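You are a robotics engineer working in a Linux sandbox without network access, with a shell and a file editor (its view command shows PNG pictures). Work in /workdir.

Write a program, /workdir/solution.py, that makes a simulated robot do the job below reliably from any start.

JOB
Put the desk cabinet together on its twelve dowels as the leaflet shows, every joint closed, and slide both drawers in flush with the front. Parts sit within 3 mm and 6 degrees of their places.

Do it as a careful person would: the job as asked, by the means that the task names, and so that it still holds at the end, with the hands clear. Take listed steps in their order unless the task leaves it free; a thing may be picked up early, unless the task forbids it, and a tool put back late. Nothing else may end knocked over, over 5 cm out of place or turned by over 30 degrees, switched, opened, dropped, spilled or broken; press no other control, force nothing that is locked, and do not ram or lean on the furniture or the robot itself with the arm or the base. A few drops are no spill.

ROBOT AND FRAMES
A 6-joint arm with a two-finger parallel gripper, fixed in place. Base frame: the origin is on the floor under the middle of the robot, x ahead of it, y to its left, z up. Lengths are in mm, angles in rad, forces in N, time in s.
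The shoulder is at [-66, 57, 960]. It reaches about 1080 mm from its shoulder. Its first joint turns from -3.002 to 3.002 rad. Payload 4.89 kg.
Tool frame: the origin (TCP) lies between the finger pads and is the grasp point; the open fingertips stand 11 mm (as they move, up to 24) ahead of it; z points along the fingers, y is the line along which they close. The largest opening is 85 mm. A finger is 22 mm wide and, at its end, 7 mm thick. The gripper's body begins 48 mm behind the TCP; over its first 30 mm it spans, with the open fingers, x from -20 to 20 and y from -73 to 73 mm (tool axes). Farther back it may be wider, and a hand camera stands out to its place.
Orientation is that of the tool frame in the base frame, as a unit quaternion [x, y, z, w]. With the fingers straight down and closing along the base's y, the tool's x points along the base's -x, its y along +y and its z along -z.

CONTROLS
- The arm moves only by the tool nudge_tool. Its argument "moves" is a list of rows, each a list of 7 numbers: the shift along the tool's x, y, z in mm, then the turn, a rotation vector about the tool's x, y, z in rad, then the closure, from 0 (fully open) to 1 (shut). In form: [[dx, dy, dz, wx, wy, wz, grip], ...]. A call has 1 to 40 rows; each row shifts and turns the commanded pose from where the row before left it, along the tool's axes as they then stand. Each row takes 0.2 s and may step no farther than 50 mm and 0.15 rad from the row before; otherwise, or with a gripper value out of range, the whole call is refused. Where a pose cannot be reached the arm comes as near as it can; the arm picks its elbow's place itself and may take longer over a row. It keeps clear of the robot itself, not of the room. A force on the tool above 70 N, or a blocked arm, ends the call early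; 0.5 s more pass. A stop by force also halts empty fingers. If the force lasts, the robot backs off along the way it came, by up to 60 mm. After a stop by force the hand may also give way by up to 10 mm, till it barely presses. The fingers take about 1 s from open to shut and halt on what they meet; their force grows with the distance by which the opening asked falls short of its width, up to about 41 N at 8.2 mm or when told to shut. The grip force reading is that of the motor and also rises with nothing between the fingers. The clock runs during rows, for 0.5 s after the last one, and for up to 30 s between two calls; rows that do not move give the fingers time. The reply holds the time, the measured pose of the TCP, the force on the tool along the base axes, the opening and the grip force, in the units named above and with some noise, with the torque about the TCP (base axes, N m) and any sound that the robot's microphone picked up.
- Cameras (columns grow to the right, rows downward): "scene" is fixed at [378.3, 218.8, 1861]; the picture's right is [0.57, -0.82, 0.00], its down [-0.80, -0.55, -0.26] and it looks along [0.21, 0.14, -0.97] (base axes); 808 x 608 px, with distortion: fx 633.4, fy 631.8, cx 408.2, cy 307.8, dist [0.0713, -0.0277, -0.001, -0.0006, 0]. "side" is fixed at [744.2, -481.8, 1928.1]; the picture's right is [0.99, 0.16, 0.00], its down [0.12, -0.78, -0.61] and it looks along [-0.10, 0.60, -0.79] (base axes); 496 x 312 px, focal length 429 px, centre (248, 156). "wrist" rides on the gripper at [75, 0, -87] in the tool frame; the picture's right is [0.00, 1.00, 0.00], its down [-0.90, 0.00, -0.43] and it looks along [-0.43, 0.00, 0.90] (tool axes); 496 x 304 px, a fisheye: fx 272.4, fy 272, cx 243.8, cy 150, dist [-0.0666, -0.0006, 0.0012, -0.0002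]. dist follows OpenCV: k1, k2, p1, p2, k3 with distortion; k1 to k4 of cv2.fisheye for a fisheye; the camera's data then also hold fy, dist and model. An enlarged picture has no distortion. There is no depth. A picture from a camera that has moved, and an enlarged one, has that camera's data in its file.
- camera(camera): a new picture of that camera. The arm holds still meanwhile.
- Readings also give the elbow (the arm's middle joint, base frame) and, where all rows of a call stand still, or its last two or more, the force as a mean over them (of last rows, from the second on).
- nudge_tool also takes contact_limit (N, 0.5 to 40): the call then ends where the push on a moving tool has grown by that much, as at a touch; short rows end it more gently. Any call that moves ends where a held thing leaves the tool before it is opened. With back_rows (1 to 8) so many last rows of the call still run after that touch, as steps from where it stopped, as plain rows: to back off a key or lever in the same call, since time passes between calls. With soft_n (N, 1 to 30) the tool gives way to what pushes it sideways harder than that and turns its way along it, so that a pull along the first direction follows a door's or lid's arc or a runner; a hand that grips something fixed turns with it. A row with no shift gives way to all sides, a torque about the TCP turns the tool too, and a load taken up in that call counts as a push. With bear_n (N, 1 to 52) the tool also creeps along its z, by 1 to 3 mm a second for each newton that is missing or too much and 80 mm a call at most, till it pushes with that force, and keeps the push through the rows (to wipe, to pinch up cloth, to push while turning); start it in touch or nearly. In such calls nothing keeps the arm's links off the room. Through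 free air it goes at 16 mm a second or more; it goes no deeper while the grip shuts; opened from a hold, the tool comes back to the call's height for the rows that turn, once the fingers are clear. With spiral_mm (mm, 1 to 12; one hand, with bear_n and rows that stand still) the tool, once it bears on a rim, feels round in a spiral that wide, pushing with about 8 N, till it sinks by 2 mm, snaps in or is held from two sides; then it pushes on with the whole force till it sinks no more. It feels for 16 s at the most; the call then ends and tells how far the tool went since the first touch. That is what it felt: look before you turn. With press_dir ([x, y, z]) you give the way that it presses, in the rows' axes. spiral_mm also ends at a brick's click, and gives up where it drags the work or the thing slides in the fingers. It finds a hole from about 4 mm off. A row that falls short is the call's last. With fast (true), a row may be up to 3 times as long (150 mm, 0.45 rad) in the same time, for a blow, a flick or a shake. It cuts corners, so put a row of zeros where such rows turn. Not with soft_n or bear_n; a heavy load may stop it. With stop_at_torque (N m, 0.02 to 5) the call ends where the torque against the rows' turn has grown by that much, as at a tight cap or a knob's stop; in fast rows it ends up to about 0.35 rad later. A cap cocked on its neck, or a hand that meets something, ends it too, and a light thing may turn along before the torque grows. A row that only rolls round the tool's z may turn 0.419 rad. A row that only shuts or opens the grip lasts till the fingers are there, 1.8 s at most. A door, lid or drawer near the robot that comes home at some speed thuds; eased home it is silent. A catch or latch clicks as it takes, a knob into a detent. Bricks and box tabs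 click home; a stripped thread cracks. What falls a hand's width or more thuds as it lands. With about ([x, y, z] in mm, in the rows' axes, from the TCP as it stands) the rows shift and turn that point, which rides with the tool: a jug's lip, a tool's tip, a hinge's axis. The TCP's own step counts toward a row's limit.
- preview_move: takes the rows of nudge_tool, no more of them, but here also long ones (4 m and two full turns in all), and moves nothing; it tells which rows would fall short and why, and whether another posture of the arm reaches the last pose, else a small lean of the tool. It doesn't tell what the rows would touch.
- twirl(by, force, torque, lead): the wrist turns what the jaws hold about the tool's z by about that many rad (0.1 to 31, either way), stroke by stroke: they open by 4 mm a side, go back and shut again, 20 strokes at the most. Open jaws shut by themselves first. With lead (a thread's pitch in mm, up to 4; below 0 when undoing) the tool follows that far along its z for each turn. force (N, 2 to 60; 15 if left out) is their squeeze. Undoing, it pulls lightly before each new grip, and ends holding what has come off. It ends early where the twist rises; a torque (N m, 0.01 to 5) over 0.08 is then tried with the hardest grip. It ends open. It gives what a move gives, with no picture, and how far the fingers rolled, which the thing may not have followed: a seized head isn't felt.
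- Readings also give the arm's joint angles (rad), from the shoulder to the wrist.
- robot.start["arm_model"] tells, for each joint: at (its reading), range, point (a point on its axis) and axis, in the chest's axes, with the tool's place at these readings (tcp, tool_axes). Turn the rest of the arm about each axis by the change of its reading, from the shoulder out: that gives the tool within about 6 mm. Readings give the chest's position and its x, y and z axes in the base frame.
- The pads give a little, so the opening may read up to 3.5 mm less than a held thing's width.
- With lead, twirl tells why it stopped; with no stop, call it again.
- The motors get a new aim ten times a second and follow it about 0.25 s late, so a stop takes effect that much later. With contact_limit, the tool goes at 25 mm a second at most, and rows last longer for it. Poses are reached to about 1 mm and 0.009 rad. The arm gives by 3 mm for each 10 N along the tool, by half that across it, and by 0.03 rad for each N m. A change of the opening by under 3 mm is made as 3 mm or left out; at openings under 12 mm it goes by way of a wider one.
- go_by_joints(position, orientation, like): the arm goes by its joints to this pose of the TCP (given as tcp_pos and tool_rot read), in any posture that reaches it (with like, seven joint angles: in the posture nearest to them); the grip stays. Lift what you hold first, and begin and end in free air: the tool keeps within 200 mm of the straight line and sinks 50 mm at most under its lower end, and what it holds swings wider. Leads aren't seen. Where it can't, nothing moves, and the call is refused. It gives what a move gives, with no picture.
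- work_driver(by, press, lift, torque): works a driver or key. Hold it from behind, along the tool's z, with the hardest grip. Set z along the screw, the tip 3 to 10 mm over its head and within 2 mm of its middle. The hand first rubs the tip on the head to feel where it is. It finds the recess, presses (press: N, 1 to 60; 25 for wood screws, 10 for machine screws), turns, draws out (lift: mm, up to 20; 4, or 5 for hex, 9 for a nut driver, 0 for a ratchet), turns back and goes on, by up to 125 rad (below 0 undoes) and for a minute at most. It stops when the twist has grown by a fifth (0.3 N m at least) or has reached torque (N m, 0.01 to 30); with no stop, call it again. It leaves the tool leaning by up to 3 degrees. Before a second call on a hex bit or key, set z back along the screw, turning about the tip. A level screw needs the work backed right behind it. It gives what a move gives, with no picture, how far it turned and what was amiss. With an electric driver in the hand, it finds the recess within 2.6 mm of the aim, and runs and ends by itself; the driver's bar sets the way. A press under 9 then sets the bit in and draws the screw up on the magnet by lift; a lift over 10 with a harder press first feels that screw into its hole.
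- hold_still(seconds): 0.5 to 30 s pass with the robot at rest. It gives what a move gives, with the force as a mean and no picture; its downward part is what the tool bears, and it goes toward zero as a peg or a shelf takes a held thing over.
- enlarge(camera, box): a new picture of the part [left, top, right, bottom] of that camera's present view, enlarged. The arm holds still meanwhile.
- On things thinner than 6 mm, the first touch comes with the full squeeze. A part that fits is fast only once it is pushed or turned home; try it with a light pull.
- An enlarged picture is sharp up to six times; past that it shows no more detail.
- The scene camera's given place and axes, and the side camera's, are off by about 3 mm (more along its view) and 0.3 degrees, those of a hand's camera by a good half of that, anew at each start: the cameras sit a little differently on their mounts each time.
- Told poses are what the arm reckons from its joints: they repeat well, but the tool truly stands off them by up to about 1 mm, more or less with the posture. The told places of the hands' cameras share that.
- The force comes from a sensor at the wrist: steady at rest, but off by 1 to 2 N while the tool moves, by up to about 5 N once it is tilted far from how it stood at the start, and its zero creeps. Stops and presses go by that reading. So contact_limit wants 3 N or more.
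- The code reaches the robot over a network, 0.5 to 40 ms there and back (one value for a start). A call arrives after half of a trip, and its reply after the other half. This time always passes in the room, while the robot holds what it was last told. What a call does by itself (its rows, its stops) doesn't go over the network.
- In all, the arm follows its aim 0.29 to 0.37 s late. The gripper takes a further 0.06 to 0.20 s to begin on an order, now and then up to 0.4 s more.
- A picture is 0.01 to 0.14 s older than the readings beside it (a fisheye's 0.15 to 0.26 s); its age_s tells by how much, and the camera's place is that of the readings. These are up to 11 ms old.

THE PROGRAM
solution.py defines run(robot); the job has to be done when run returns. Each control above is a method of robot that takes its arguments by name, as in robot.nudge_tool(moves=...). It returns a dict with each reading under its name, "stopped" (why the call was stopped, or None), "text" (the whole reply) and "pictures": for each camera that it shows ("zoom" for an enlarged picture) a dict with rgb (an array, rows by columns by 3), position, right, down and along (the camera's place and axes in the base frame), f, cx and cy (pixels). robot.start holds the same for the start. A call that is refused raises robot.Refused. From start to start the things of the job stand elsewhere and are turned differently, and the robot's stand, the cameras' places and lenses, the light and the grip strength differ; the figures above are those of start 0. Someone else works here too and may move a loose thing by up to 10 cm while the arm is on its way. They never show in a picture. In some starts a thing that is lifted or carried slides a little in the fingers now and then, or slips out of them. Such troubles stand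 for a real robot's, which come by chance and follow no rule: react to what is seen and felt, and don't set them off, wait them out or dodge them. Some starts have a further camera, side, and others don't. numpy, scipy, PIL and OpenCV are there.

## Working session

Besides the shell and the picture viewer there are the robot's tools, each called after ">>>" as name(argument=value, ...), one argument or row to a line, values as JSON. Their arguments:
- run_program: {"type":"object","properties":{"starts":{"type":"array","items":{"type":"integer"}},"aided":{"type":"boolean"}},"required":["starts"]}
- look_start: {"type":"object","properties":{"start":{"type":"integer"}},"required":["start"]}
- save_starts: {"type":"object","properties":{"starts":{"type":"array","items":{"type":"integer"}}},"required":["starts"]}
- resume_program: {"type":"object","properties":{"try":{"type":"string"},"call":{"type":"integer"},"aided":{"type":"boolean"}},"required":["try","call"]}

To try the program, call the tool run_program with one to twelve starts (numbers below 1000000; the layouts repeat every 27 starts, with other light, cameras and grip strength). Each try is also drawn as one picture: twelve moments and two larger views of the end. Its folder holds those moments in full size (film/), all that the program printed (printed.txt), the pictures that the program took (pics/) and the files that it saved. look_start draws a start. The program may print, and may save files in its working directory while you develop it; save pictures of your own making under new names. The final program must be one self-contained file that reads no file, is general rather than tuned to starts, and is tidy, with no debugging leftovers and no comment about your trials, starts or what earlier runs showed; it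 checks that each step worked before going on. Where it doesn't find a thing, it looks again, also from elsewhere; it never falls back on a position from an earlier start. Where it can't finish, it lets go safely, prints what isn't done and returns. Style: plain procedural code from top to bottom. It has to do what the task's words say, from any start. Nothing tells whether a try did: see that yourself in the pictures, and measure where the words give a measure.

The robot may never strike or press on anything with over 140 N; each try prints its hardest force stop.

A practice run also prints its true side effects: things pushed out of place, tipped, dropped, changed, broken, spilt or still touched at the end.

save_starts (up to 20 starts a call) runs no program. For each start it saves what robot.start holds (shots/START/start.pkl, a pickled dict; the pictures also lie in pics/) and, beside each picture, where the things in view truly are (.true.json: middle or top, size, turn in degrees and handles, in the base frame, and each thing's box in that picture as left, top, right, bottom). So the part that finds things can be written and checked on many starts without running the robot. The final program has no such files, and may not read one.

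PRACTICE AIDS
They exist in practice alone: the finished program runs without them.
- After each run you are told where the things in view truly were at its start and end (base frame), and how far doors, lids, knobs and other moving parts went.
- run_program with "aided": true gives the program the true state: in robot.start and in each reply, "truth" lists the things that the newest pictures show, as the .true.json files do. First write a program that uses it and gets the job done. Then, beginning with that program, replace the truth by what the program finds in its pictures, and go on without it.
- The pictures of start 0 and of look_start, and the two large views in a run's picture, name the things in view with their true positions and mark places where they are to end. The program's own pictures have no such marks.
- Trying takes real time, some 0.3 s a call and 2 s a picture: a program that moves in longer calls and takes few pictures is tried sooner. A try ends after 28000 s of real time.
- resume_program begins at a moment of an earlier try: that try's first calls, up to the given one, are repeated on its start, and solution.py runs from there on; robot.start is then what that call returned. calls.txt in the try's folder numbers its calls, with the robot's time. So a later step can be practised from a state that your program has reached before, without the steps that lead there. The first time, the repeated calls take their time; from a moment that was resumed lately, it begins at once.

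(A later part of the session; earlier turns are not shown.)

```bash
cd /workdir; grep -vE "  check |guess" runs/028*/log.txt | cut -c1-170 | head -150
```

```text
[515] === step 12 back panel (-54.0,) real 1 cpu 0
[515] pick back panel 2 lean 20 room 7.4 [22.2  0.  67.4]  
[524]   look rack [ 1.2  0.7 -0.2] 3 0.85
[524]   look rack [ 1.1  0.7 -0.2] 3 0.85
[524]   seat back panel 2 [0.1 0.1 0.1] [-0.1 -0.7 -0.7] 0.94
[529]   gripped 3.9 [0.2 0.6 0.6]
[530] square up at [920.  -80.  740.1] lean 0 [ 0.   0.  68.9]
[537]   stands at 0.5
[543]   stood anew [-0.1  0.3  0. ] [-4.4 -2.3 -0.5] 0.92
[544] !!!! back panel: the back panel 2 slipped in the fingers
[547]      mv {'contact_limit': 15} p [919.6 -80.  836.2] F [-0.1  0.1 -0.4] M [-0.03, -0.03, 0.03] w 0.0 stopped in row 1: the held thing left the tool; the commanded po
[570]     inspected back panel 2 [ 890.7 -104.9  742.8] [  0.2 100.    0.2] 0.86 0.86 [161, 161, 161, 161, 161, 161, 161, 161]
[576] move rack from [1059.9  -64.5  740.1] to [820.   20.  740.1] [0. 0. 1.] None
[576] pick rack lean 20 room 8.0 [ 0.  45.4 28.6]  
[582]   look rack [0.4 0.6 0.1] 1 0.82
[582]   look rack [0.4 0.6 0.1] 1 0.82
[588]   gripped 60.0 [-0.6 -0.4  0.9]
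[591]      mv {} p [934.2 -61.1 868.4] F [ 0.1 -0.2  0. ] M [0.03, 0.01, 0.01] w 3.6 stopped in row 5: the held thing left the tool; the commanded pose is now the measure
[591] !!!! back panel: the rack slipped in the fingers
[624]     inspected rack [1035.6  -76.8  777.2] [  0.    0.3 100. ] 0.45 0.45 [51, 51, 47, 47, 52, 52, 47, 47]
[650]     inspected rack [1035.4  -76.9  777.6] [  0.2   0.4 100. ] 0.44 0.44 [48, 48, -17, -17, -35, -35, -45, -45]
[664]     inspected rack [1087.7  -56.8  783.9] [  2.6  -1.5 100. ] 0.28 0.28 [-36, -36]
[734]     inspected rack [1035.6  -76.7  777.4] [  0.3   0.2 100. ] 0.45 0.45 [50, 50, 50, 50, 50, 50, 50, 50]
[747]     inspected rack [1089.4  133.9  756. ] [11.3 21.6 97. ] 0.25 0.22 [-50, -30, -59, -52, -36, -36, -50, -50]
[759]     inspected rack [954.4 151.7 755. ] [ -1.8   1.4 100. ] 0.25 0.2 [-34, -21, -21, -71, -71, -69, -49, -49]
[773]     inspected rack [571.6 423.9 746.9] [25.3 13.  95.9] 0.24 0.24 [-40, -38, -51]
[889]     inspected rack [1036.3  -76.9  776.4] [ 0.1 -3.6 99.9] 0.43 0.43 [44, 44, 44, 44, -25, -25, 39, 39]
[902]     inspected rack [1203.8 -325.5  760.2] [ 0.9 -9.7 99.5] 0.23 0.23 [-70, -70, -57, -57]
[915]     inspected rack [1140.9 -282.9  790.2] [-15.3 -65.5  74. ] 0.19 0.19 [-69, -69, -66, -66, -93, -93]
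[933]     inspected rack [264.2 467.2 753.8] [-9.3 21.  97.3] 0.16 0.16 [-96, -96]
[965]     inspected rack [1035.3  -76.8  777.6] [  0.1  -0.5 100. ] 0.45 0.45 [46, 46, 46, 46, 51, 51, 49, 49]
[992]     inspected rack [1035.5  -76.7  777.1] [ -0.1   0.8 100. ] 0.44 0.44 [45, 45, -38, -38, -60, -60, -15, -15]
[1069]     inspected rack [1035.3  -76.7  777.5] [ -0.2   0.1 100. ] 0.44 0.44 [45, 45, 48, 48, 45, 45, 48, 48]
[1082]     inspected rack [1090.7  124.1  752.3] [-25.8   1.5  96.6] 0.23 0.17 [-61, -51, -58, -25, -25, -26, -57, -57]
[1094]     inspected rack [952.  152.4 755.9] [ 1.  13.5 99.1] 0.23 0.18 [-47, -26, -26, -44, -44, -55, -55, -54]
[1108]     inspected rack [567.3 431.  780.3] [-71.   13.2  69.2] 0.15 0.15 [-95, -118]
[1222]     inspected rack [1035.2  -76.9  777.3] [  0.1  -0.7 100. ] 0.45 0.45 [52, 52, 49, 49, 19, 19, -22, -22]
[1236]     inspected rack [1143.3 -285.8  788.5] [ -0.3 -46.3  88.6] 0.26 0.26 [-50, -50, -41, -41]
[1248]     inspected rack [1142.3 -278.6  788.4] [-19.5 -64.3  74. ] 0.18 0.18 [-82, -82, -68, -68]
[1264]     inspected rack [472.3 252.  753.4] [-13.5  10.4  98.5] 0.21 0.21 [-83, -83, -63]
[1264] !!!! back panel: the rack was not found
[1305]     inspected rack [1035.5  -76.9  777.3] [  0.1   0.4 100. ] 0.44 0.44 [47, 47, 47, 47, 43, 43, 43, 43]
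[1332]     inspected rack [1035.4  -76.8  777.7] [  0.1  -0.  100. ] 0.45 0.45 [53, 53, -39, -39, -12, -12, -33, -33]
[1345]     inspected rack [1085.8  -57.5  775.4] [  0.2 -10.2  99.5] 0.4 0.4 [25, 25]
[1420]     inspected rack [1035.2  -77.   777.6] [ -0.3  -0.4 100. ] 0.45 0.45 [50, 50, 44, 44, 44, 44, 51, 51]
[1433]     inspected rack [1095.4  129.2  753.8] [-1.1 -7.1 99.7] 0.32 0.23 [-58, -56, -7, -13, -35, -35, -6, -6]
[1445]     inspected rack [949.7 148.2 761.3] [ 1.9 14.1 99. ] 0.25 0.25 [-33, -41, -39, -39, -30, -30, -27, -27]
[1458]     inspected rack [565.9 431.1 741.4] [-7.7 14.8 98.6] 0.27 0.27 [-30, -54, -52, -41, -45, -29]
[1576]     inspected rack [1045.8  -87.1  780.1] [-0.1 10.7 99.4] 0.49 0.49 [52, 52, 52, 52, 70, 70, -30, -30]
[1589]     inspected rack [485.3 245.6 747.3] [ 1.3 30.1 95.3] 0.27 0.27 [-35, -35]
[1601]     inspected rack [1135.6 -290.2  794.7] [  1.5 -43.1  90.2] 0.19 0.19 [-84, -84, -70, -70, -102, -102]
[1619]     inspected rack [262.5 466.7 755.3] [ 0.9  7.2 99.7] 0.18 0.18 [-100, -100]
[1646]     inspected rack [1035.4  -76.7  777.7] [  0.5   0.4 100. ] 0.44 0.44 [43, 43, 48, 48, -34, -34, 26, 26]
[1667]     inspected rack [1036.1  -73.7  776.9] [-10.8  13.8  98.5] 0.38 0.38 [-45, -45, 18, 18, -46, -46]
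[1680]     inspected rack [1104.9  -54.6  761.4] [ 5.   0.1 99.9] 0.28 0.28 [-41, -41]
[1752]     inspected rack [1035.6  -76.9  777.4] [ -0.1   0.2 100. ] 0.45 0.45 [53, 53, 47, 47, 53, 53, 47, 47]
[1765]     inspected rack [1094.7  134.4  752.4] [14.4  7.1 98.7] 0.26 0.23 [-63, -56, -53, -53, -28, -28, -20, -20]
[1777]     inspected rack [938.9 153.9 756. ] [-44.9  -6.9  89.1] 0.23 0.21 [-38, -38, -54, -26, -26, -57, -57, -36]
[1789]     inspected rack [1016.8  -39.3  779.2] [  6.5 -62.7  77.6] 0.18 0.18 [-84, -84]
[1887]     inspected rack [1035.3  -76.8  777.8] [  0.1  -0.8 100. ] 0.45 0.45 [52, 52, 52, 52, -48, -48, -23, -23]
[1903]     inspected rack [265.4 457.4 768.8] [-0.8  8.3 99.6] 0.22 0.22 [-77, -77]
[1918]     inspected rack [1149.2 -285.5  785. ] [ -4.6 -63.8  76.9] 0.2 0.2 [-60, -60, -99, -99, -101, -101]
[1934]     inspected rack [478.6 241.2 772.1] [-8.  29.2 95.3] 0.21 0.21 [-69, -69]
[1934] move rack from [1035.5  -76.9  740.1] to [820.   20.  740.1] [0. 0. 1.] None
[1934] pick rack lean 10 room 8.0 [ 0.  42.2 29.4]  
[1939]   look rack [ 0.5  0.5 -0.2] 2 0.59
[1939]   look rack [ 0.5  0.5 -0.2] 2 0.59
[1939]   look rack [ 0.5  0.5 -0.2] 2 0.59
[1945]   gripped 60.0 [0.  0.7 0.6]
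[1950]   in hand rack [-0.2 -0.1 -0.5] [ 0.5 12.5  1. ] 0.83
[1950]   in hand rack [-0.2 -0.1 -0.6] [ 0.6 14.3  1. ] 0.83
[1950]   in hand rack [-0.2 -0.1 -0.6] [ 0.7 14.1  1. ] 0.83
[1955] move back panel 2 from [ 865.2 -127.   742.1] to [819.8 -22.  790.6] [-1.  0.  0.] rack
[1955] pick back panel 2 lean 40 room 5.0 [-7.4 17.9 33.8]  pinch
[1964]   look back panel 2 [-0.   0.9  0.2] 0 0.97
[1969]   gripped 68.1 [0.2 1.6 0.4]
[1970] !!!! TEST drop back panel 2 at [919.  128.1 857.6]
[1980] !!!! back panel: the back panel 2 slipped in the fingers
[2013]     inspected back panel 2 [948.5 147.6 779. ] [58.5 79.1 17.9] 0.61 0.61 [-14, -14, 79, 79, 79, 79, -24, -24]
[2023]     inspected back panel 2 [861.3  27.5 778.6] [-98.3 -18.1   0.2] 0.44 0.44 [-33, -47, -23, 19, -38, -49, -27, 13]
[2034]     inspected back panel 2 [773.6 -14.9 797.3] [-91.3  39.5 -10.1] 0.08 0.08 [-87]
[2057]     inspected back panel 2 [ 871.1 -202.2  752.4] [ -0.  -42.1  90.7] 0.41 0.41 [-53, -53, -29, -29, 21, 21]
[2067]     inspected back panel 2 [ 898.5 -193.   769.7] [-17.5  97.6 -13. ] 0.07 0.07 [-86, -86]
[2078]     inspected back panel 2 [768.2 -13.  749.6] [26.5 96.4  0.4] 0.3 0.3 [-15, -13]
[2147]     inspected back panel 2 [1168.6 -337.4  781.4] [-81.5   6.8  57.5] 0.3 0.3 [-70, -70, -14, -14, -83, -83, -90, -90]
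[2162]     inspected back panel 2 [948.7 147.7 779. ] [-58.6  79.  -18. ] 0.66 0.66 [101, 101, 101, 101, 101, 101, -4, -4]
[2174]     inspected back panel 2 [548.5 410.7 770.5] [-47.7 -19.7  85.6] 0.35 0.35 [-52, -52, -2, -2, 1, 1, -7, -7]
[2186]     inspected back panel 2 [1092.1  128.9  746.6] [ 1.9 99.9 -4.7] 0.51 0.28 [2, 2, 15, 15, 10, 10, -10, -10]
[2300]     inspected back panel 2 [1134.5 -292.6  782.3] [-98.7  16.2   1.2] 0.33 0.33 [-7, -7, -61, -61, -17, -17, -76, -76]
[2314]     inspected back panel 2 [367.1 781.8 771. ] [ 0.3 28.2 95.9] 0.28 0.28 [-23, -23]
[2324]     inspected back panel 2 [530.3 420.9 774.3] [  2.6 -26.5  96.4] 0.44 0.44 [29, 29, -6]
[2334]     inspected back panel 2 [662.2 491.3 746. ] [ 6.4 93.9 33.9] 0.58 0.47 [-22, -22, 42, 27]
[2340] move drawer 1 from [937.5 146.9 740.1] to [920.  100.  740.1] [0. 0. 1.] None
[2340] pick drawer 1 lean 0 room 8.0 [  0.  -51.5  68. ]  
[2351]   look drawer 1 [ 0.7 -0.2 -0.2] 3 0.83
[2351]   look drawer 1 [ 0.7 -0.2 -0.2] 2 0.83
[2356]   gripped 12.0 [0.6 0.8 0.5]
[2363]   in hand drawer 1 [-0.5 -0.1 -0.2] [0.9 8.6 1.9] 0.8
[2363]   in hand drawer 1 [-0.5 -0.1 -0.3] [1.2 8.9 1.9] 0.8
[2363]   in hand drawer 1 [-0.5 -0.1 -0.3] [1.3 8.9 2. ] 0.8
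[2369] pick drawer 1 lean 60 room 5.1 [-20.8 -51.5  59. ]  
[2376]   look drawer 1 [1.  0.2 0.5] -4 0.56
[2376]   look drawer 1 [1.  0.2 0.4] -4 0.56
[2376]   look drawer 1 [1.2 0.4 0.4] -4 0.56
[2376] !!!! back panel: the drawer 1 is not where it was seen
[2428]     inspected drawer 1 [928.8  92.9 769.4] [ -0.3   0.6 100. ] 0.65 0.65 [236, 236, 236, 236, 21, 21, 108, 108]
[2465]     inspected drawer 1 [928.5  93.  769.3] [ -0.2   0.4 100. ] 0.64 0.64 [228, 228, 66, 66, -3, -3, 133, 133]
[2476]     inspected drawer 1 [899.8 102.6 803.9] [ 19.1 -98.1  -2.3] 0.29 0.29 [-34, -34]
[2796]     inspected drawer 1 [928.5  93.  769.4] [ -0.2   0.5 100. ] 0.62 0.62 [212, 212, 212, 212, 212, 212, 212, 212]
[2810]     inspected drawer 1 [1217.  -361.7  767.2] [-100.    -1.2    0.3] 0.18 0.18 [-72, -72, -100, -100, -118, -118, -123, -123]
[2823]     inspected drawer 1 [1151.8 -352.4  790.6] [-100.     0.6   -0.1] 0.23 0.23 [-55, -55]
[2839]     inspected drawer 1 [542.6 397.6 797.5] [90.1 43.4 -3.1] 0.11 0.11 [-134, -120, -130, -115, -124, -178, -114, -136]
[3188]     inspected drawer 1 [928.7  92.9 769.3] [  0.    0.6 100. ] 0.66 0.66 [123, 123, 240, 240, 240, 240, 240, 240]
[3202]     inspected drawer 1 [1156.9 -327.4  760.9] [ -1.8 -18.8  98.2] 0.22 0.22 [-98, -98, -95, -95]
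[3216]     inspected drawer 1 [555.  418.3 796.6] [ 93.3  -1.1 -36. ] 0.16 0.16 [-59, -101, -62]
[3226]     inspected drawer 1 [712.9 521.4 779.9] [ 1.7 97.5 22.1] 0.45 0.45 [45, 45, 36, 36]
[3250]     inspected back panel 2 [923.1 114.6 759.8] [-56.1  81.   17.1] 0.44 0.44 [-14, -14, 21, 21, 14, 14, 5, 5]
[3260]     inspected back panel 2 [852.5  31.5 774.2] [-99.   -4.4  13.4] 0.38 0.38 [-22, 7, -18, -48]
[3278]     inspected back panel 2 [924.7 126.3 775.5] [18.2 95.8 22.2] 0.33 0.33 [-36, -36, -5, -5, -15, -15, -20, -20]
[3353]     inspected back panel 2 [919.6 110.5 779. ] [-58.5 -78.9  18.7] 0.74 0.74 [136, 136, -23, -23, -20, -20, -11, -11]
[3353] pick drawer 1 lean 60 room 5.1 [-20.8 -51.5  59. ]  
[3362]   look drawer 1 [-0.2  0.2  0.9] 6 0.58
[3362]   look drawer 1 [-0.2  0.3  0.9] 6 0.58
[3362]   look drawer 1 [-0.2  0.3  0.9] 6 0.58
[3366]   gripped 12.0 [-0.4  1.1  2.2]
[3368] tip out drawer 1 at [440.  540.  819.7] lean 58
[3398]   in hand drawer 1 [-0.1  0.1 -0.9] [ 1.4  9.6 -0.3] 0.78
[3398]   in hand drawer 1 [-0.1  0.1 -0.9] [ 1.8  9.8 -0. ] 0.78
[3398]   in hand drawer 1 [-0.1  0.  -0.9] [ 2.3 10.7 -0.1] 0.78
[3439]     inspected back panel 2 [366.3 544.4 742.5] [ -0.  100.   -0.5] 0.84 0.84 [153, 153, 149, 149, 153, 153, 149, 149]
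[3445] move back panel 2 from [364.1 578.1 742.1] to [819.8 -22.  790.6] [-1.  0.  0.] rack
[3445] pick back panel 2 lean 50 room 4.7 [-23.8  17.2  33.8]  pinch
[3451]   look back panel 2 [-0.7  0.1  0.1] -1 0.9
[3451]   look back panel 2 [-0.7  0.1  0.1] -1 0.91
[3456]   gripped 68.1 [-0.3  1.3  1.7]
[3467]   in hand back panel 2 [-0.6  0.  -0.1] [ -0.1 -20.7   0. ] 0.34
[3467]   in hand back panel 2 [-1.2  0.1  7.4] [ -1.4 -38.2  -1.6] 0.77
[3467]   in hand back panel 2 [-1.1  0.1  7.4] [ -1.4 -38.4  -1.6] 0.77
[3467]   look rack [0.3 1.1 0.1] -9 0.81
[3467]   look rack [0.4 1.  0.2] -13 0.8
[3471]   lowered 16.6 [0.  0.4]
[3473]        press 16.53 [-1.1  0.   5.7]
[3475]        press 16.53 [-0.7  0.7  7.3]
[3482]      mv {'bear_n': 10, 'spiral_mm': 3, 'press_dir': [0.6137738836010777, 0.001424158297760439, 0.7894805834106329]} p [786.5  -4.4 823.2] F [0.2 0.9 3.1] M [-0.3, 
[3483]   lowered 0.5 [ 0.  -0.1]
[3486] pick back panel 2 lean 60 room 4.5 [-11.9   0.   65.7]  
[3495]   look rack [-1.6  0.1  1.2] -1 0.29
[3495]   look rack [2.1 3.2 0.9] 10 0.34
[3495]   look rack [-8.1 -5.7 -0.7] -1 0.35
[3495] !!!! back panel: the rack is not where it was seen
```

```bash
cd /workdir; wc -l dev/*.py; ls runs | tail -20
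```

```text
    87 dev/a_head.py
   385 dev/b_vision.py
     8 dev/build.py
   303 dev/c_motion.py
    30 dev/cases.py
    24 dev/col.py
   449 dev/d_world.py
    18 dev/devlib.py
    64 dev/dims.py
    19 dev/dims2.py
     1 dev/drop_cfg.py
   534 dev/e_task.py
    35 dev/evalfit.py
   435 dev/f_run.py
    19 dev/geo.py
    12 dev/hand.py
    18 dev/ins.py
    18 dev/leaf.py
    20 dev/offdrop.py
    61 dev/offplan.py
    27 dev/offshove.py
    29 dev/offtip.py
    24 dev/plan_draw.py
     9 dev/res.py
    19 dev/sv.py
    38 dev/t1.py
     1 dev/t2.py
    29 dev/t3.py
    13 dev/t4.py
    12 dev/t5.py
    12 dev/t6.py
    57 dev/t_drop.py
    10 dev/t_slid.py
    49 dev/x1.py
    31 dev/x2.py
   105 dev/x3.py
    78 dev/x4.py
   130 dev/z_dbg.py
  3213 total
020_start5
021_start1
022_start2
022_start3
022_start5
022_start6
023_start0
023_start10
023_start11
023_start12
023_start13
023_start4
023_start7
023_start8
023_start9
024_start10
025_start13
026_start13
027_start13
028_start13
```

```bash
cd /workdir; cat dev/a_head.py dev/b_vision.py
```

```text
"""Puts the desk cabinet together in the leaflet's order and slides both drawers in.

Every part is found by fitting the edges of its shape to pictures: the scene camera tells roughly where it is,
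the wrist camera tells exactly, also how it sits in the fingers. Lengths are in mm, poses are 4 x 4 matrices.
"""
import functools
import itertools
import math

import cv2
import numpy as np
from scipy import ndimage, optimize
from scipy.spatial.transform import Rotation

# ---------------------------------------------------------------- the parts' shapes
# A shape's origin is the middle of its foot. The cabinet's x runs from left to right, its y from front to back.
# boxes have edges and a body, bulk only a body; rods are (end, end, radius), rings (middle, axis, radius).
# A ring that shows only as an outline also has the slopes of the two faces that meet in it, in degrees from its axis.
# holds are (place of the fingertips, closing axis, width, cost); pinches are the same for a thing that lies on its -y side,
# told by the pads' lowest corner. nudges are turns that the closing fingers can give a thing, flips those that leave it the same.
# rests are the ways in which a part can come to rest (shift, turn), from the proper one to the least handy.
# tips are turns that spill what has fallen into it.

X, Y, UP = (1, 0, 0), (0, 1, 0), (0, 0, 1)
BASE_TOP, UPRIGHT_HEIGHT, PANEL_HEIGHT, DOWEL_LENGTH, TOP_THICKNESS = 21.0, 60.0, 67.5, 32.0, 18.0
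UPRIGHT_X, HOLE_Y, BAY_X, GROOVE_Y, FRONT_Y = (-108.0, 0.0, 108.0), (-40.0, 40.0), (-54.0, 54.0), 54.9, -65.0
BASE_HOLE_DEPTH, UPRIGHT_HOLE_DEPTH, GROOVE_DEPTH, RACK_DEPTH = 13.0, 20.0, 8.6, 15.6
DRAWER_FRONT, DRAWER_BACK, KNOB_END = -57.5, 57.8, -79.5
QUARTER, STANDING = math.pi / 2, (0, 0, 0, 0, 0, 0)


def loop(points):
    return [(points[i - 1], points[i]) for i in range(len(points))]


def frame(x0, x1, y0, y1, z):
    return loop([(x0, y0, z), (x1, y0, z), (x1, y1, z), (x0, y1, z)])


BASE = dict(boxes=[((-117, -65, 3.5), (117, 65, BASE_TOP))],
            rings=[((x, y, BASE_TOP), UP, 5.1) for x in UPRIGHT_X for y in HOLE_Y],
            lines=frame(-99, -9, 52.7, 57.1, BASE_TOP) + frame(9, 99, 52.7, 57.1, BASE_TOP), period=2 * math.pi)
UPRIGHT = dict(boxes=[((-65, -9, 0), (65, 9, UPRIGHT_HEIGHT))],
               rings=[((x, 0, z), (0, 0, up), 5.2) for x in HOLE_Y for z, up in ((0, -1), (UPRIGHT_HEIGHT, 1))], pitch=3.0, period=math.pi,
               holds=[((x, 0, 35), Y, 18, abs(x) / 60) for x in (0, -22, 22, -44, 44)],
               pinches=[((x, -8.5, 30), UP, UPRIGHT_HEIGHT, 1 + abs(x + 5) / 50) for x in (10, -5, -20, -35)],
               nudges=[(a, 0, 0) for a in (-0.22, 0.22, -0.44, 0.44)], flips=[X, Y],
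               rests=[STANDING, (-30, 0, 65, 0, QUARTER, 0), (0, 30, 9, QUARTER, 0, 0)])
PANEL = dict(boxes=[((-44.3, -2.05, 0), (44.3, 2.05, PANEL_HEIGHT))], pitch=2.5, period=math.pi,
             holds=[((x, 0, z), Y, 4.1, abs(x) / 40 + (z - 45) / 30) for x in (0, -14, 14, -28, 28) for z in (45, 53)],
             pinches=[((x, -2.05, 33.75), UP, PANEL_HEIGHT, 1 + abs(x + 5) / 40) for x in (8, -5, -18, -30)], flips=[X, Y],
             rests=[STANDING, (-33.75, 0, 44.3, 0, QUARTER, 0), (0, 33.75, 2.05, QUARTER, 0, 0)])
PANEL_CORNERS = dict(lines=[((x, -1.4, z), (x, 1.4, z)) for x in (-44.3, 44.3) for z in (0, PANEL_HEIGHT)], pitch=0.35)
HELD_PANEL = dict(members=[(dict(PANEL, pitch=12.0), np.eye(4)), (PANEL_CORNERS, np.eye(4))])    # seen edge-on, its corners tell most
TOP = dict(boxes=[((-117, -65, 0), (117, 65, TOP_THICKNESS)), ((-69.5, 10.2, 18), (69.5, 21.8, 43.3)), ((-69.5, -21.8, 18), (69.5, -10.2, 43.3))],
           period=math.pi, holds=[((x, 0, z), Y, 43.6, (x / 18) ** 2 / 2 + (z - 22) / 30) for x in (0, -10, 10, -22, 22) for z in (22, 26, 30)],
           nudges=[(0, 0, a) for a in (-0.3, 0.3, -0.6, 0.6)], rests=[STANDING], tips=[(0, -0.9, 0), (0, 0.9, 0)])
DRAWER = dict(boxes=[((-44, DRAWER_FRONT, 0), (44, -45.6, 57.7))],
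              bulk=[((-44.2, -45.6, 0), (-38.2, DRAWER_BACK, 49.4)), ((38.2, -45.6, 0), (44.2, DRAWER_BACK, 49.4)),
                    ((-44.2, 51.8, 0), (44.2, DRAWER_BACK, 49.4)), ((-44.2, -45.6, 0), (44.2, DRAWER_BACK, 5)),
                    ((-6, -79, 23), (6, -57, 35))],
              lines=frame(-44.2, 44.2, -45.6, DRAWER_BACK, 49.4) + frame(-38.2, 38.2, -45.6, 51.8, 49.4)
              + frame(-44.2, 44.2, -45.6, DRAWER_BACK, 0) + [((x, DRAWER_BACK, 0), (x, DRAWER_BACK, 49.4)) for x in (-44.2, 44.2)],
              rods=[((0, -67, 28.9), (0, -77, 28.9), 8.95)],
              rings=[((0, -77.3, 28.9), (0, -1, 0), 8.95, 0, 45), ((0, -66.5, 28.9), (0, 1, 0), 8.95, 0, 45)], pitch=3.0, period=2 * math.pi,
              holds=[((0, -51.5, z), Y, 12, (z - 44) / 20) for z in (44, 47)] + [((0, 54.8, 30), Y, 6, 0.8)]
              + [((x, y, z), X, 6, abs(y + 9) / 40 + (z - 23) / 20) for x in (-41.2, 41.2) for y in (-24, -9, 2, 12, 24) for z in (29, 39)],
              rests=[STANDING, (-25, 0, 44.2, 0, QUARTER, 0), (25, 0, 44.2, 0, -QUARTER, 0), (0, -25, DRAWER_BACK, -QUARTER, 0, 0)],
              tips=[(0, -2.05, 0), (0, 2.05, 0), (-2.05, 0, 0), (2.05, 0, 0)])
KNOB = dict(DRAWER, holds=[((0, y, 20), X, 18, 0) for y in (-76, -80)])
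DOWEL = dict(bulk=[((-3.4, -3.4, 1), (3.4, 3.4, 31))], rods=[((0, 0, 1.6), (0, 0, 30.4), 5.0)],
             rings=[((0, 0, 16 + up * z), (0, 0, up), *ring) for z, *ring in ((16, 3.4), (16, 3.4, 45, 90), (14.4, 5.0, 0, 45)) for up in (-1, 1)],
             period=math.pi,
             holds=[((0, 0, z), (math.cos(k * math.pi / 8), math.sin(k * math.pi / 8), 0), 10, (z - 17) / 20) for k in range(8) for z in (17, 21)],
             pinches=[((0, -5, z), X, 10, 1 + (z - 22) / 20) for z in (22, 24.5, 27, 29)] + [((x, -5, 16), UP, 32, 2) for x in (-3, 3)], flips=[Y],
             rests=[STANDING, (0, 16, 5, QUARTER, 0, 0)])
HELD_DOWEL = dict(DOWEL, rings=DOWEL["rings"][2:])    # between the fingers, only its outline shows
HOLDER = dict(boxes=[((-80, -60, 0), (80, 60, 17.5))], period=math.pi)
HOLDER_SEATS = [(x, y, 6.0) for y in (-40, 0, 40) for x in (-60, -20, 20, 60)]
RACK = dict(boxes=[((-30, -45, 0), (30, 45, 21.8))], pitch=3.0, period=math.pi,
            holds=[((0, y, 11), X, 60, 0) for y in (-39, 39)] + [((0, 0, 5), X, 60, 0)], rests=[STANDING])
RACK_SEATS = [(0, -25, 6.2), (0, 25, 6.2)]
LEAFLET = dict(lines=loop([(-211, 130, 230), (-211, 0, 4), (211, 0, 4), (211, 130, 230)])[1:],
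               bulk=[((-210, 1 + 13 * k, 0), (210, 250, 23 * (k + 1))) for k in range(12)], pitch=8.0, period=2 * math.pi)

EDGE_CONTRAST = 0.02
DESK_HEIGHT = 740.0    # the usual height; it only seeds the first fit, the desk itself is measured
# ---------------------------------------------------------------- poses

def pose(p=(0, 0, 0), yaw=0.0, R=None):
    T = np.eye(4)
    T[:3, :3] = Rotation.from_rotvec([0, 0, yaw]).as_matrix() if R is None else R
    T[:3, 3] = p
    return T


def step(v):
    """The pose of a shift v[:3] and a rotation vector v[3:]."""
    return pose(v[:3], R=Rotation.from_rotvec(np.array(v[3:], float)).as_matrix())


def shift(x=0.0, y=0.0, z=0.0):
    return pose((x, y, z))


def inv(T):
    return np.linalg.inv(T)


def at(T, P):
    return np.asarray(P, float) @ T[:3, :3].T + T[:3, 3]


def about(point, turn):
    return pose(point) @ step([0, 0, 0, *turn]) @ inv(pose(point))


def dot(a, b):
    return (a * b).sum(-1)


def yaw_of(T):
    return math.atan2(T[1, 0], T[0, 0])


def turn_of(T):
    return Rotation.from_matrix(T[:3, :3]).as_rotvec()


def tilt_of(T):
    return math.acos(min(1.0, max(-1.0, T[2, 2])))


def wrap(a, period=2 * math.pi):
    return (a + period / 2) % period - period / 2


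def unit(v):
    v = np.asarray(v, float)
    return v / np.maximum(np.linalg.norm(v, axis=-1, keepdims=True), 1e-9)


# ---------------------------------------------------------------- fitting a shape's edges to pictures

def project(view, P):
    Q = at(inv(view["T"]), P)
    q = Q[..., :2] / np.maximum(Q[..., 2:], 1e-3)
    if "bend" in view:
        r2 = np.minimum((q ** 2).sum(-1, keepdims=True), 1.2)
        q = q * (1 + view["bend"][0] * r2 + view["bend"][1] * r2 ** 2)
    return q * view["f"] + view["c"]


def as_view(picture, mount=np.eye(4), hand=()):
    R = Rotation.from_matrix(np.stack([picture["right"], picture["down"], picture["along"]], 1)).as_matrix()
    view = dict(T=pose(picture["position"], R=R) @ mount, f=np.array([picture["f"], picture.get("fy", picture["f"])]),
                c=np.array([picture["cx"], picture["cy"]]), img=np.log(picture["rgb"].astype(np.float32) + 20), hand=list(hand))
    if picture.get("model") == "radial":
        view["bend"] = picture["dist"][:2]
    return view


def segment(a, b, pitch):
    a, b = np.array(a, float), np.array(b, float)
    n = max(1, int(round(np.linalg.norm(b - a) / pitch - 0.3)))
    return a + np.outer((np.arange(n) + 0.5) / n, b - a), np.tile(unit(b - a), (n, 1))


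def box_edges(box):
    edges = []
    for axis in range(3):
        for i in (0, 1):
            for j in (0, 1):
                a = np.zeros(3)
                a[(axis + 1) % 3], a[(axis + 2) % 3] = box[i][(axis + 1) % 3], box[j][(axis + 2) % 3]
                b = a.copy()
                a[axis], b[axis] = box[0][axis], box[1][axis]
                edges.append((a, b))
    return edges


def joined(members):
    """One shape made of several, given as (shape, its pose in the whole)."""
    return dict(members=list(members), period=2 * math.pi)


def outline(shape, eye):
    """Points on a shape's edges and the edges' directions, for an eye given in the shape's frame."""
    if "members" in shape:
        found = [(outline(member, at(inv(T), eye)), T) for member, T in shape["members"]]
        return np.concatenate([at(T, P) for (P, _), T in found]), np.concatenate([D @ T[:3, :3].T for (_, D), T in found])
    pitch = shape.get("pitch", 4.0)
    lines = list(shape.get("lines", []))
    rings = list(shape.get("rings", []))
    for box in shape.get("boxes", []):
        lines += box_edges(box)
    found = []
    for a, b, radius in shape.get("rods", []):
        a, b = np.array(a, float), np.array(b, float)
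        axis = unit(b - a)
        out = eye - a - axis * ((eye - a) @ axis)
        far = np.linalg.norm(out)
        if far > 2 * radius:
            k = radius / far
            for side in (-1, 1):
                rim = radius * (k * out / far + side * math.sqrt(1 - k * k) * np.cross(axis, out / far))
                found.append(segment(a + rim, b + rim, 1.5))
    for centre, axis, radius, *faces in rings:
        axis, sight = np.array(axis, float), unit(eye - np.array(centre))
        u = np.roll(np.abs(axis), 1)
        angle = np.arange(20)[:, None] * math.pi / 10
        spoke = np.cos(angle) * u + np.sin(angle) * np.cross(axis, u)
        shown = [(math.cos(a) * spoke + math.sin(a) * axis) @ sight > 0 for a in np.radians(faces)]
        keep = shown[0] != shown[1] if faces else np.full(20, sight @ axis > 0)
        found.append(((centre + radius * spoke)[keep], np.cross(axis, spoke)[keep]))
    found += [segment(a, b, pitch) for a, b in lines]
    return np.concatenate([f[0] for f in found]), np.concatenate([f[1] for f in found])


def solids(shape, T, grow=0.0):
    """A shape's body as a list of (pose, low corner, high corner)."""
    if "members" in shape:
        return [body for member, place in shape["members"] for body in solids(member, T @ place, grow)]
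    return [(T, np.array(lo) - grow, np.array(hi) + grow) for lo, hi in shape.get("boxes", []) + shape.get("bulk", [])]


def hidden(eye, P, bodies):
    behind = np.zeros(len(P), bool)
    for T, lo, hi in bodies:
        back = inv(T)
        e = at(back, eye)
        d = at(back, P) - e
        d[np.abs(d) < 1e-9] = 1e-9
        t0, t1 = (lo - e) / d, (hi - e) / d
        enter, leave = np.minimum(t0, t1).max(1), np.maximum(t0, t1).min(1)
        behind |= (enter < leave) & (enter < 1) & (leave > 0)
    return behind


def edge_profiles(view, shape, T, others, reach):
    """For each visible edge point: how much the picture looks like an edge, along the edge's normal."""
    eye = view["T"][:3, 3]
    P, D = outline(shape, at(inv(T), eye))
    W = at(T, P)
    uv = project(view, W)
    size = np.array(view["img"].shape[1::-1])
    along = project(view, at(T, P + D)) - uv
    scale = view["f"][0] / np.linalg.norm(W - eye, axis=1)
    facing = (np.linalg.norm(along, axis=1) > 0.3 * scale) & ~hidden(eye, W, solids(shape, T, -0.08))
    keep = facing & (uv > 4).all(1) & (uv < size - 5).all(1) & (at(inv(view["T"]), W)[:, 2] > 20)
    keep[keep] = ~hidden(eye, W[keep], list(others) + view["hand"])
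    if keep.sum() < 3:
        return None
    P, uv, along = P[keep], uv[keep], unit(along[keep])
    normal = along[:, ::-1] * [1, -1]
    n = int(min(90, (reach + 2) * np.median(scale[keep]))) + 6
    s = np.arange(-n, n + 1)
    colour = 0
    for k in (-2, -1, 1, 2, 0):
        q = (uv[:, None] + s[None, :, None] * normal[:, None] + k * along[:, None]).astype(np.float32)
        colour = colour + cv2.remap(view["img"], q[..., 0], q[..., 1], cv2.INTER_LINEAR, borderMode=cv2.BORDER_REPLICATE) / 5
    slope = ndimage.gaussian_filter1d(colour, 1.0, axis=1, order=1, mode="nearest")
    tint = slope - slope.mean(2, keepdims=True)
    g = np.sqrt(slope.mean(2) ** 2 + 4 * (tint ** 2).sum(2))
    left, right = np.roll(g, 1, 1), np.roll(g, -1, 1)
    peak = (g >= left) & (g > right)
    peak[:, [0, -1]] = False
    where = s + np.clip(0.5 * (left - right) / np.minimum(left - 2 * g + right, -1e-9), -0.5, 0.5)
    rival = ndimage.maximum_filter1d(g, 2 * int(4 * np.median(scale[keep])) + 1, axis=1)    # wood grain is faint next to a true edge
    strength = np.where(peak, g ** 2 / (g ** 2 + EDGE_CONTRAST ** 2), 0) * (0.5 + 0.5 * g / np.maximum(rival, 1e-6))
    if "fresh" in view:
        strength *= cv2.remap(view["fresh"], q[..., 0], q[..., 1], cv2.INTER_LINEAR)
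    return dict(view=view, P=P, uv=uv, normal=normal, where=where, strength=strength, n=n, scale=np.median(scale[keep]),
                shown=keep.sum() / facing.sum())


def offsets(prof, T):
    return ((project(prof["view"], at(T, prof["P"])) - prof["uv"]) * prof["normal"]).sum(1)


def jacobian(prof, T):
    d = offsets(prof, T)
    return d, np.stack([(offsets(prof, T @ step(np.eye(6)[k] * h)) - d) / h for k, h in enumerate([0.1] * 3 + [1e-3] * 3)], 1)


def nearest_edge(prof, d, width):
    vote = prof["strength"] * np.exp(-0.5 * ((prof["where"] - d[:, None]) / width) ** 2)
    best = vote.argmax(1)
    rows = np.arange(len(d))
    return prof["where"][rows, best], vote[rows, best]


def search(views, shape, T, span, others):
    """The best pose on a grid round T; span gives the half range along and about each of the shape's axes."""
    span = np.array(span, float)
    arm = np.abs(outline(shape, at(inv(T), views[0]["T"][:3, 3]))[0]).max()
    extent = span * np.repeat([1.0, arm], 3)
    profs = [p for p in (edge_profiles(v, shape, T, others, np.linalg.norm(extent)) for v in views) if p]
    if not profs:
        return T
    cell = max(extent.max() / 12, 1.5 / min(p["scale"] for p in profs))
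    while np.prod(2 * np.ceil(extent / cell) + 1) > 12000:
        cell *= 1.1
    axes = [np.linspace(-s, s, 2 * int(np.ceil(e / cell)) + 1) for s, e in zip(span, extent)]
    grid = np.stack(np.meshgrid(*axes, indexing="ij"), -1).reshape(-1, 6).astype(np.float32)
    total = 0
    for p in profs:
        width = max(1.0, 0.6 * cell * p["scale"])
        soft = p["strength"].copy()
        for k in range(1, int(2 * width) + 1):
            near = p["strength"] * math.exp(-0.5 * (k / width) ** 2)
            soft[:, k:] = np.maximum(soft[:, k:], near[:, :-k])
            soft[:, :-k] = np.maximum(soft[:, :-k], near[:, k:])
        J = jacobian(p, T)[1].astype(np.float32)
        for i in range(len(J)):
            total = total + soft[i][np.clip((grid @ J[i] + p["n"] + 0.5).astype(int), 0, 2 * p["n"])]
    total = total * (1 - 0.01 * ((grid / np.maximum(span, 1e-6)) ** 2).sum(1))
    return T @ step(grid[np.argmax(total)].astype(float))


def fit(views, shape, T, slack, span=None, others=()):
    """Fits a shape's pose to the pictures' edges. slack: how far it may go along and about each of its axes.

    Gives the pose, the share of its visible edges that the pictures show, and the matched edge points."""
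    if span is not None:
        span = np.array(span, float)
        T = search(views, shape, T, span, others)
        if span[:3].max() > 6:
            T = search(views, shape, T, span / 4, others)
    slack = np.array(slack, float)
    gone = np.zeros(6)
    for widths in ((3.0, 2.5, 2.0), (1.5, 1.2, 1.0, 1.0)):
        profs = [p for p in (edge_profiles(v, shape, T, others, 2.0) for v in views) if p]
        if not profs:
            return T, 0.0, []
        for width in widths:
            H, b = np.eye(6), -gone
            for p in profs:
                d, J = jacobian(p, T)
                where, vote = nearest_edge(p, d, width)
                J = J * slack
                H = H + J.T @ (J * vote[:, None])
                b = b + J.T @ (vote * (where - d))
            move = np.linalg.solve(H, b)
            gone = gone + move
            T = T @ step(move * slack)
    matches = []
    for p in profs:
        where, vote = nearest_edge(p, offsets(p, T), 1.2)
        matches.append(dict(p, uv=p["uv"] + where[:, None] * p["normal"], vote=vote))
    return T, float(np.concatenate([m["vote"] for m in matches]).mean()), matches


def fit_along(axes, views, shape, T, slack, span=None, others=()):
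    """As fit, with slack and span told in the frame axes."""
    seat = inv(axes) @ T
    axes, score, matches = fit(views, joined([(shape, seat)]), axes, slack, span, others)
    return axes @ seat, score, matches


def evidence(result):
    """How strongly a fit speaks for the thing being there: the edges that were seen, less those that were missed."""
    return sum((m["vote"] - 0.35).sum() for m in result[2])


def trust(result):
    """A fit's score, cut down if most of the thing is out of sight."""
    return result[1] * min(1.0, max([m["shown"] for m in result[2]] + [0]) / 0.6)


# ---------------------------------------------------------------- searching a picture of the desk
# A chart is a grid of places on the desk, into which a picture is redrawn as if seen from above.

def chart_of(view, height, low, high, cell, eye=(0.3, 0.2, 3000.0)):
    x, y = np.meshgrid(np.arange(low[0], high[0], cell), np.arange(low[1], high[1], cell))
    return dict(view=view, x=x, y=y, height=height, cell=cell, eye=np.array(eye), layers={})


def from_above(chart, z):
    """The picture redrawn for things at this height over the desk, and where it has something to tell."""
    view = chart["view"]
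    uv = project(view, np.stack([chart["x"], chart["y"], np.full_like(chart["x"], chart["height"] + z)], -1)).astype(np.float32)
    inside = (uv > 5).all(2) & (uv < np.array(view["img"].shape[1::-1]) - 6).all(2)
    if "fresh" in view:
        inside &= cv2.erode(cv2.remap(view["fresh"], uv[..., 0], uv[..., 1], cv2.INTER_LINEAR), np.ones((2, 2), np.uint8)) > 0.9
    return cv2.remap(view["img"], uv[..., 0], uv[..., 1], cv2.INTER_LINEAR, borderMode=cv2.BORDER_REPLICATE), inside


def desk_map(view, height):
    """A chart of all within the arm's reach, with the places that lie on the desk's green top."""
    chart = chart_of(view, height, (100, -600), (1400, 1100), 2.5)
    flat, inside = from_above(chart, 0)
    flat = cv2.GaussianBlur(flat, (0, 0), 1.5)
    green = flat[..., 1] - (flat[..., 0] + flat[..., 2]) / 2
    limit = 0.35 * np.percentile(green[inside], 88) + 0.65 * np.percentile(green[inside], 20)
    top = ndimage.binary_opening((green > limit) & inside, iterations=3)
    labels = ndimage.label(top)[0]
    top = labels == np.argmax(np.bincount(labels.ravel())[1:]) + 1
    hull = cv2.convexHull(np.argwhere(top)[:, ::-1].astype(np.int32))
    chart["desk"] = cv2.fillConvexPoly(np.zeros(top.shape, np.uint8), hull, 1) > 0
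    return chart


def edge_layer(chart, z, direction):
    """How much each place of the chart looks like an edge at height z that runs in this direction (in 15 degree steps)."""
    if z not in chart["layers"]:
        flat, inside = from_above(chart, z)
        flat = cv2.GaussianBlur(flat, (0, 0), 0.6)
        grey = flat.mean(2, keepdims=True)
        flat = np.concatenate([grey, 2 * (flat - grey)], 2)
        gx, gy = cv2.Scharr(flat, cv2.CV_32F, 1, 0) / 32, cv2.Scharr(flat, cv2.CV_32F, 0, 1) / 32
        xx, yy, xy = dot(gx, gx), dot(gy, gy), dot(gx, gy)
        chart["layers"][z] = dict(c=(yy - xx) / (xx + yy + 1e-9), s=-2 * xy / (xx + yy + 1e-9), g=inside * (xx + yy) / (xx + yy + 0.07 ** 2))
    layer = chart["layers"][z]
    if direction not in layer:
        a = direction * math.pi / 6
        along = np.maximum(layer["c"] * math.cos(a) + layer["s"] * math.sin(a), 0) ** 3 * layer["g"]
        layer[direction] = ((cv2.dilate(along, np.ones((3, 3), np.uint8)) + along) * 127).astype(np.uint8)
    return layer[direction]


def corners(bodies):
    return np.concatenate([at(T, [(x, y, z) for x in (lo[0], hi[0]) for y in (lo[1], hi[1]) for z in (lo[2], hi[2])]) for T, lo, hi in bodies])


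def cells_of(chart, P):
    return np.round((P[..., :2] - [chart["x"][0, 0], chart["y"][0, 0]]) / chart["cell"]).astype(np.int32)


def read_off(chart, values, P):
    cells = np.clip(cells_of(chart, P), 0, np.array(values.shape[::-1]) - 1)
    return values[cells[..., 1], cells[..., 0]]


def covered(chart, bodies):
    mask = np.zeros(chart["x"].shape, np.uint8)
    for body in bodies:
        cv2.fillConvexPoly(mask, cv2.convexHull(cells_of(chart, corners([body]))), 1)
    return mask > 0


def overlap(sizes, by):
    """The parts of two equal grids that cover each other when the second is read that many cells further on."""
    return tuple(slice(max(0, -k), n - max(0, k)) for n, k in zip(sizes, by)), tuple(slice(max(0, k), n + min(0, k)) for n, k in zip(sizes, by))


def candidates(chart, shape, free, count):
    """The poses on the free places of the chart in which the shape's edges match it best, each after its merit."""
    cell, body = chart["cell"], solids(shape, np.eye(4), -0.02)
    best, best_yaw = np.full(free.shape, -1e3, np.float32), np.zeros(free.shape, np.float32)
    for yaw in np.arange(0, shape["period"], np.clip(2.8 * cell / np.abs(corners(body)[:, :2]).max(), 0.04, 0.15)):
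        eye = at(pose(yaw=-yaw), chart["eye"])
        P, D = outline(shape, eye)
        D = D[:, :2] - D[:, 2:] * eye[:2] / eye[2]
        seen = np.flatnonzero((np.linalg.norm(D, axis=1) > 0.3) & ~hidden(eye, P, body))
        some = seen[np.linspace(0, len(seen) - 1, min(110, len(seen))).astype(int)]
        cells = np.round(at(pose(yaw=yaw), P[some])[:, 1::-1] / cell).astype(int)
        directions = np.round((np.arctan2(D[some, 1], D[some, 0]) + yaw) * 12 / math.pi).astype(int) % 12
        total = np.zeros(free.shape, np.uint16)
        for by, level, direction in zip(cells, np.round(P[some, 2] / (2.8 * cell)), directions):
            here, there = overlap(free.shape, by)
            total[here] += edge_layer(chart, level * 2.8 * cell, direction)[there]
        merit = (total * np.float32(1 / 254 / len(some)) - 0.2) * len(seen)
        best_yaw[merit > best] = yaw
        best = np.maximum(best, merit)
    best[~free] = -1e3
    found = []
    for _ in range(count):
        j, i = np.unravel_index(np.argmax(best), best.shape)
        found.append((float(best[j, i]), pose((chart["x"][j, i], chart["y"][j, i], chart["height"]), best_yaw[j, i])))
        best[max(0, j - 8):j + 9, max(0, i - 8):i + 9] = -1e3
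    return found
```

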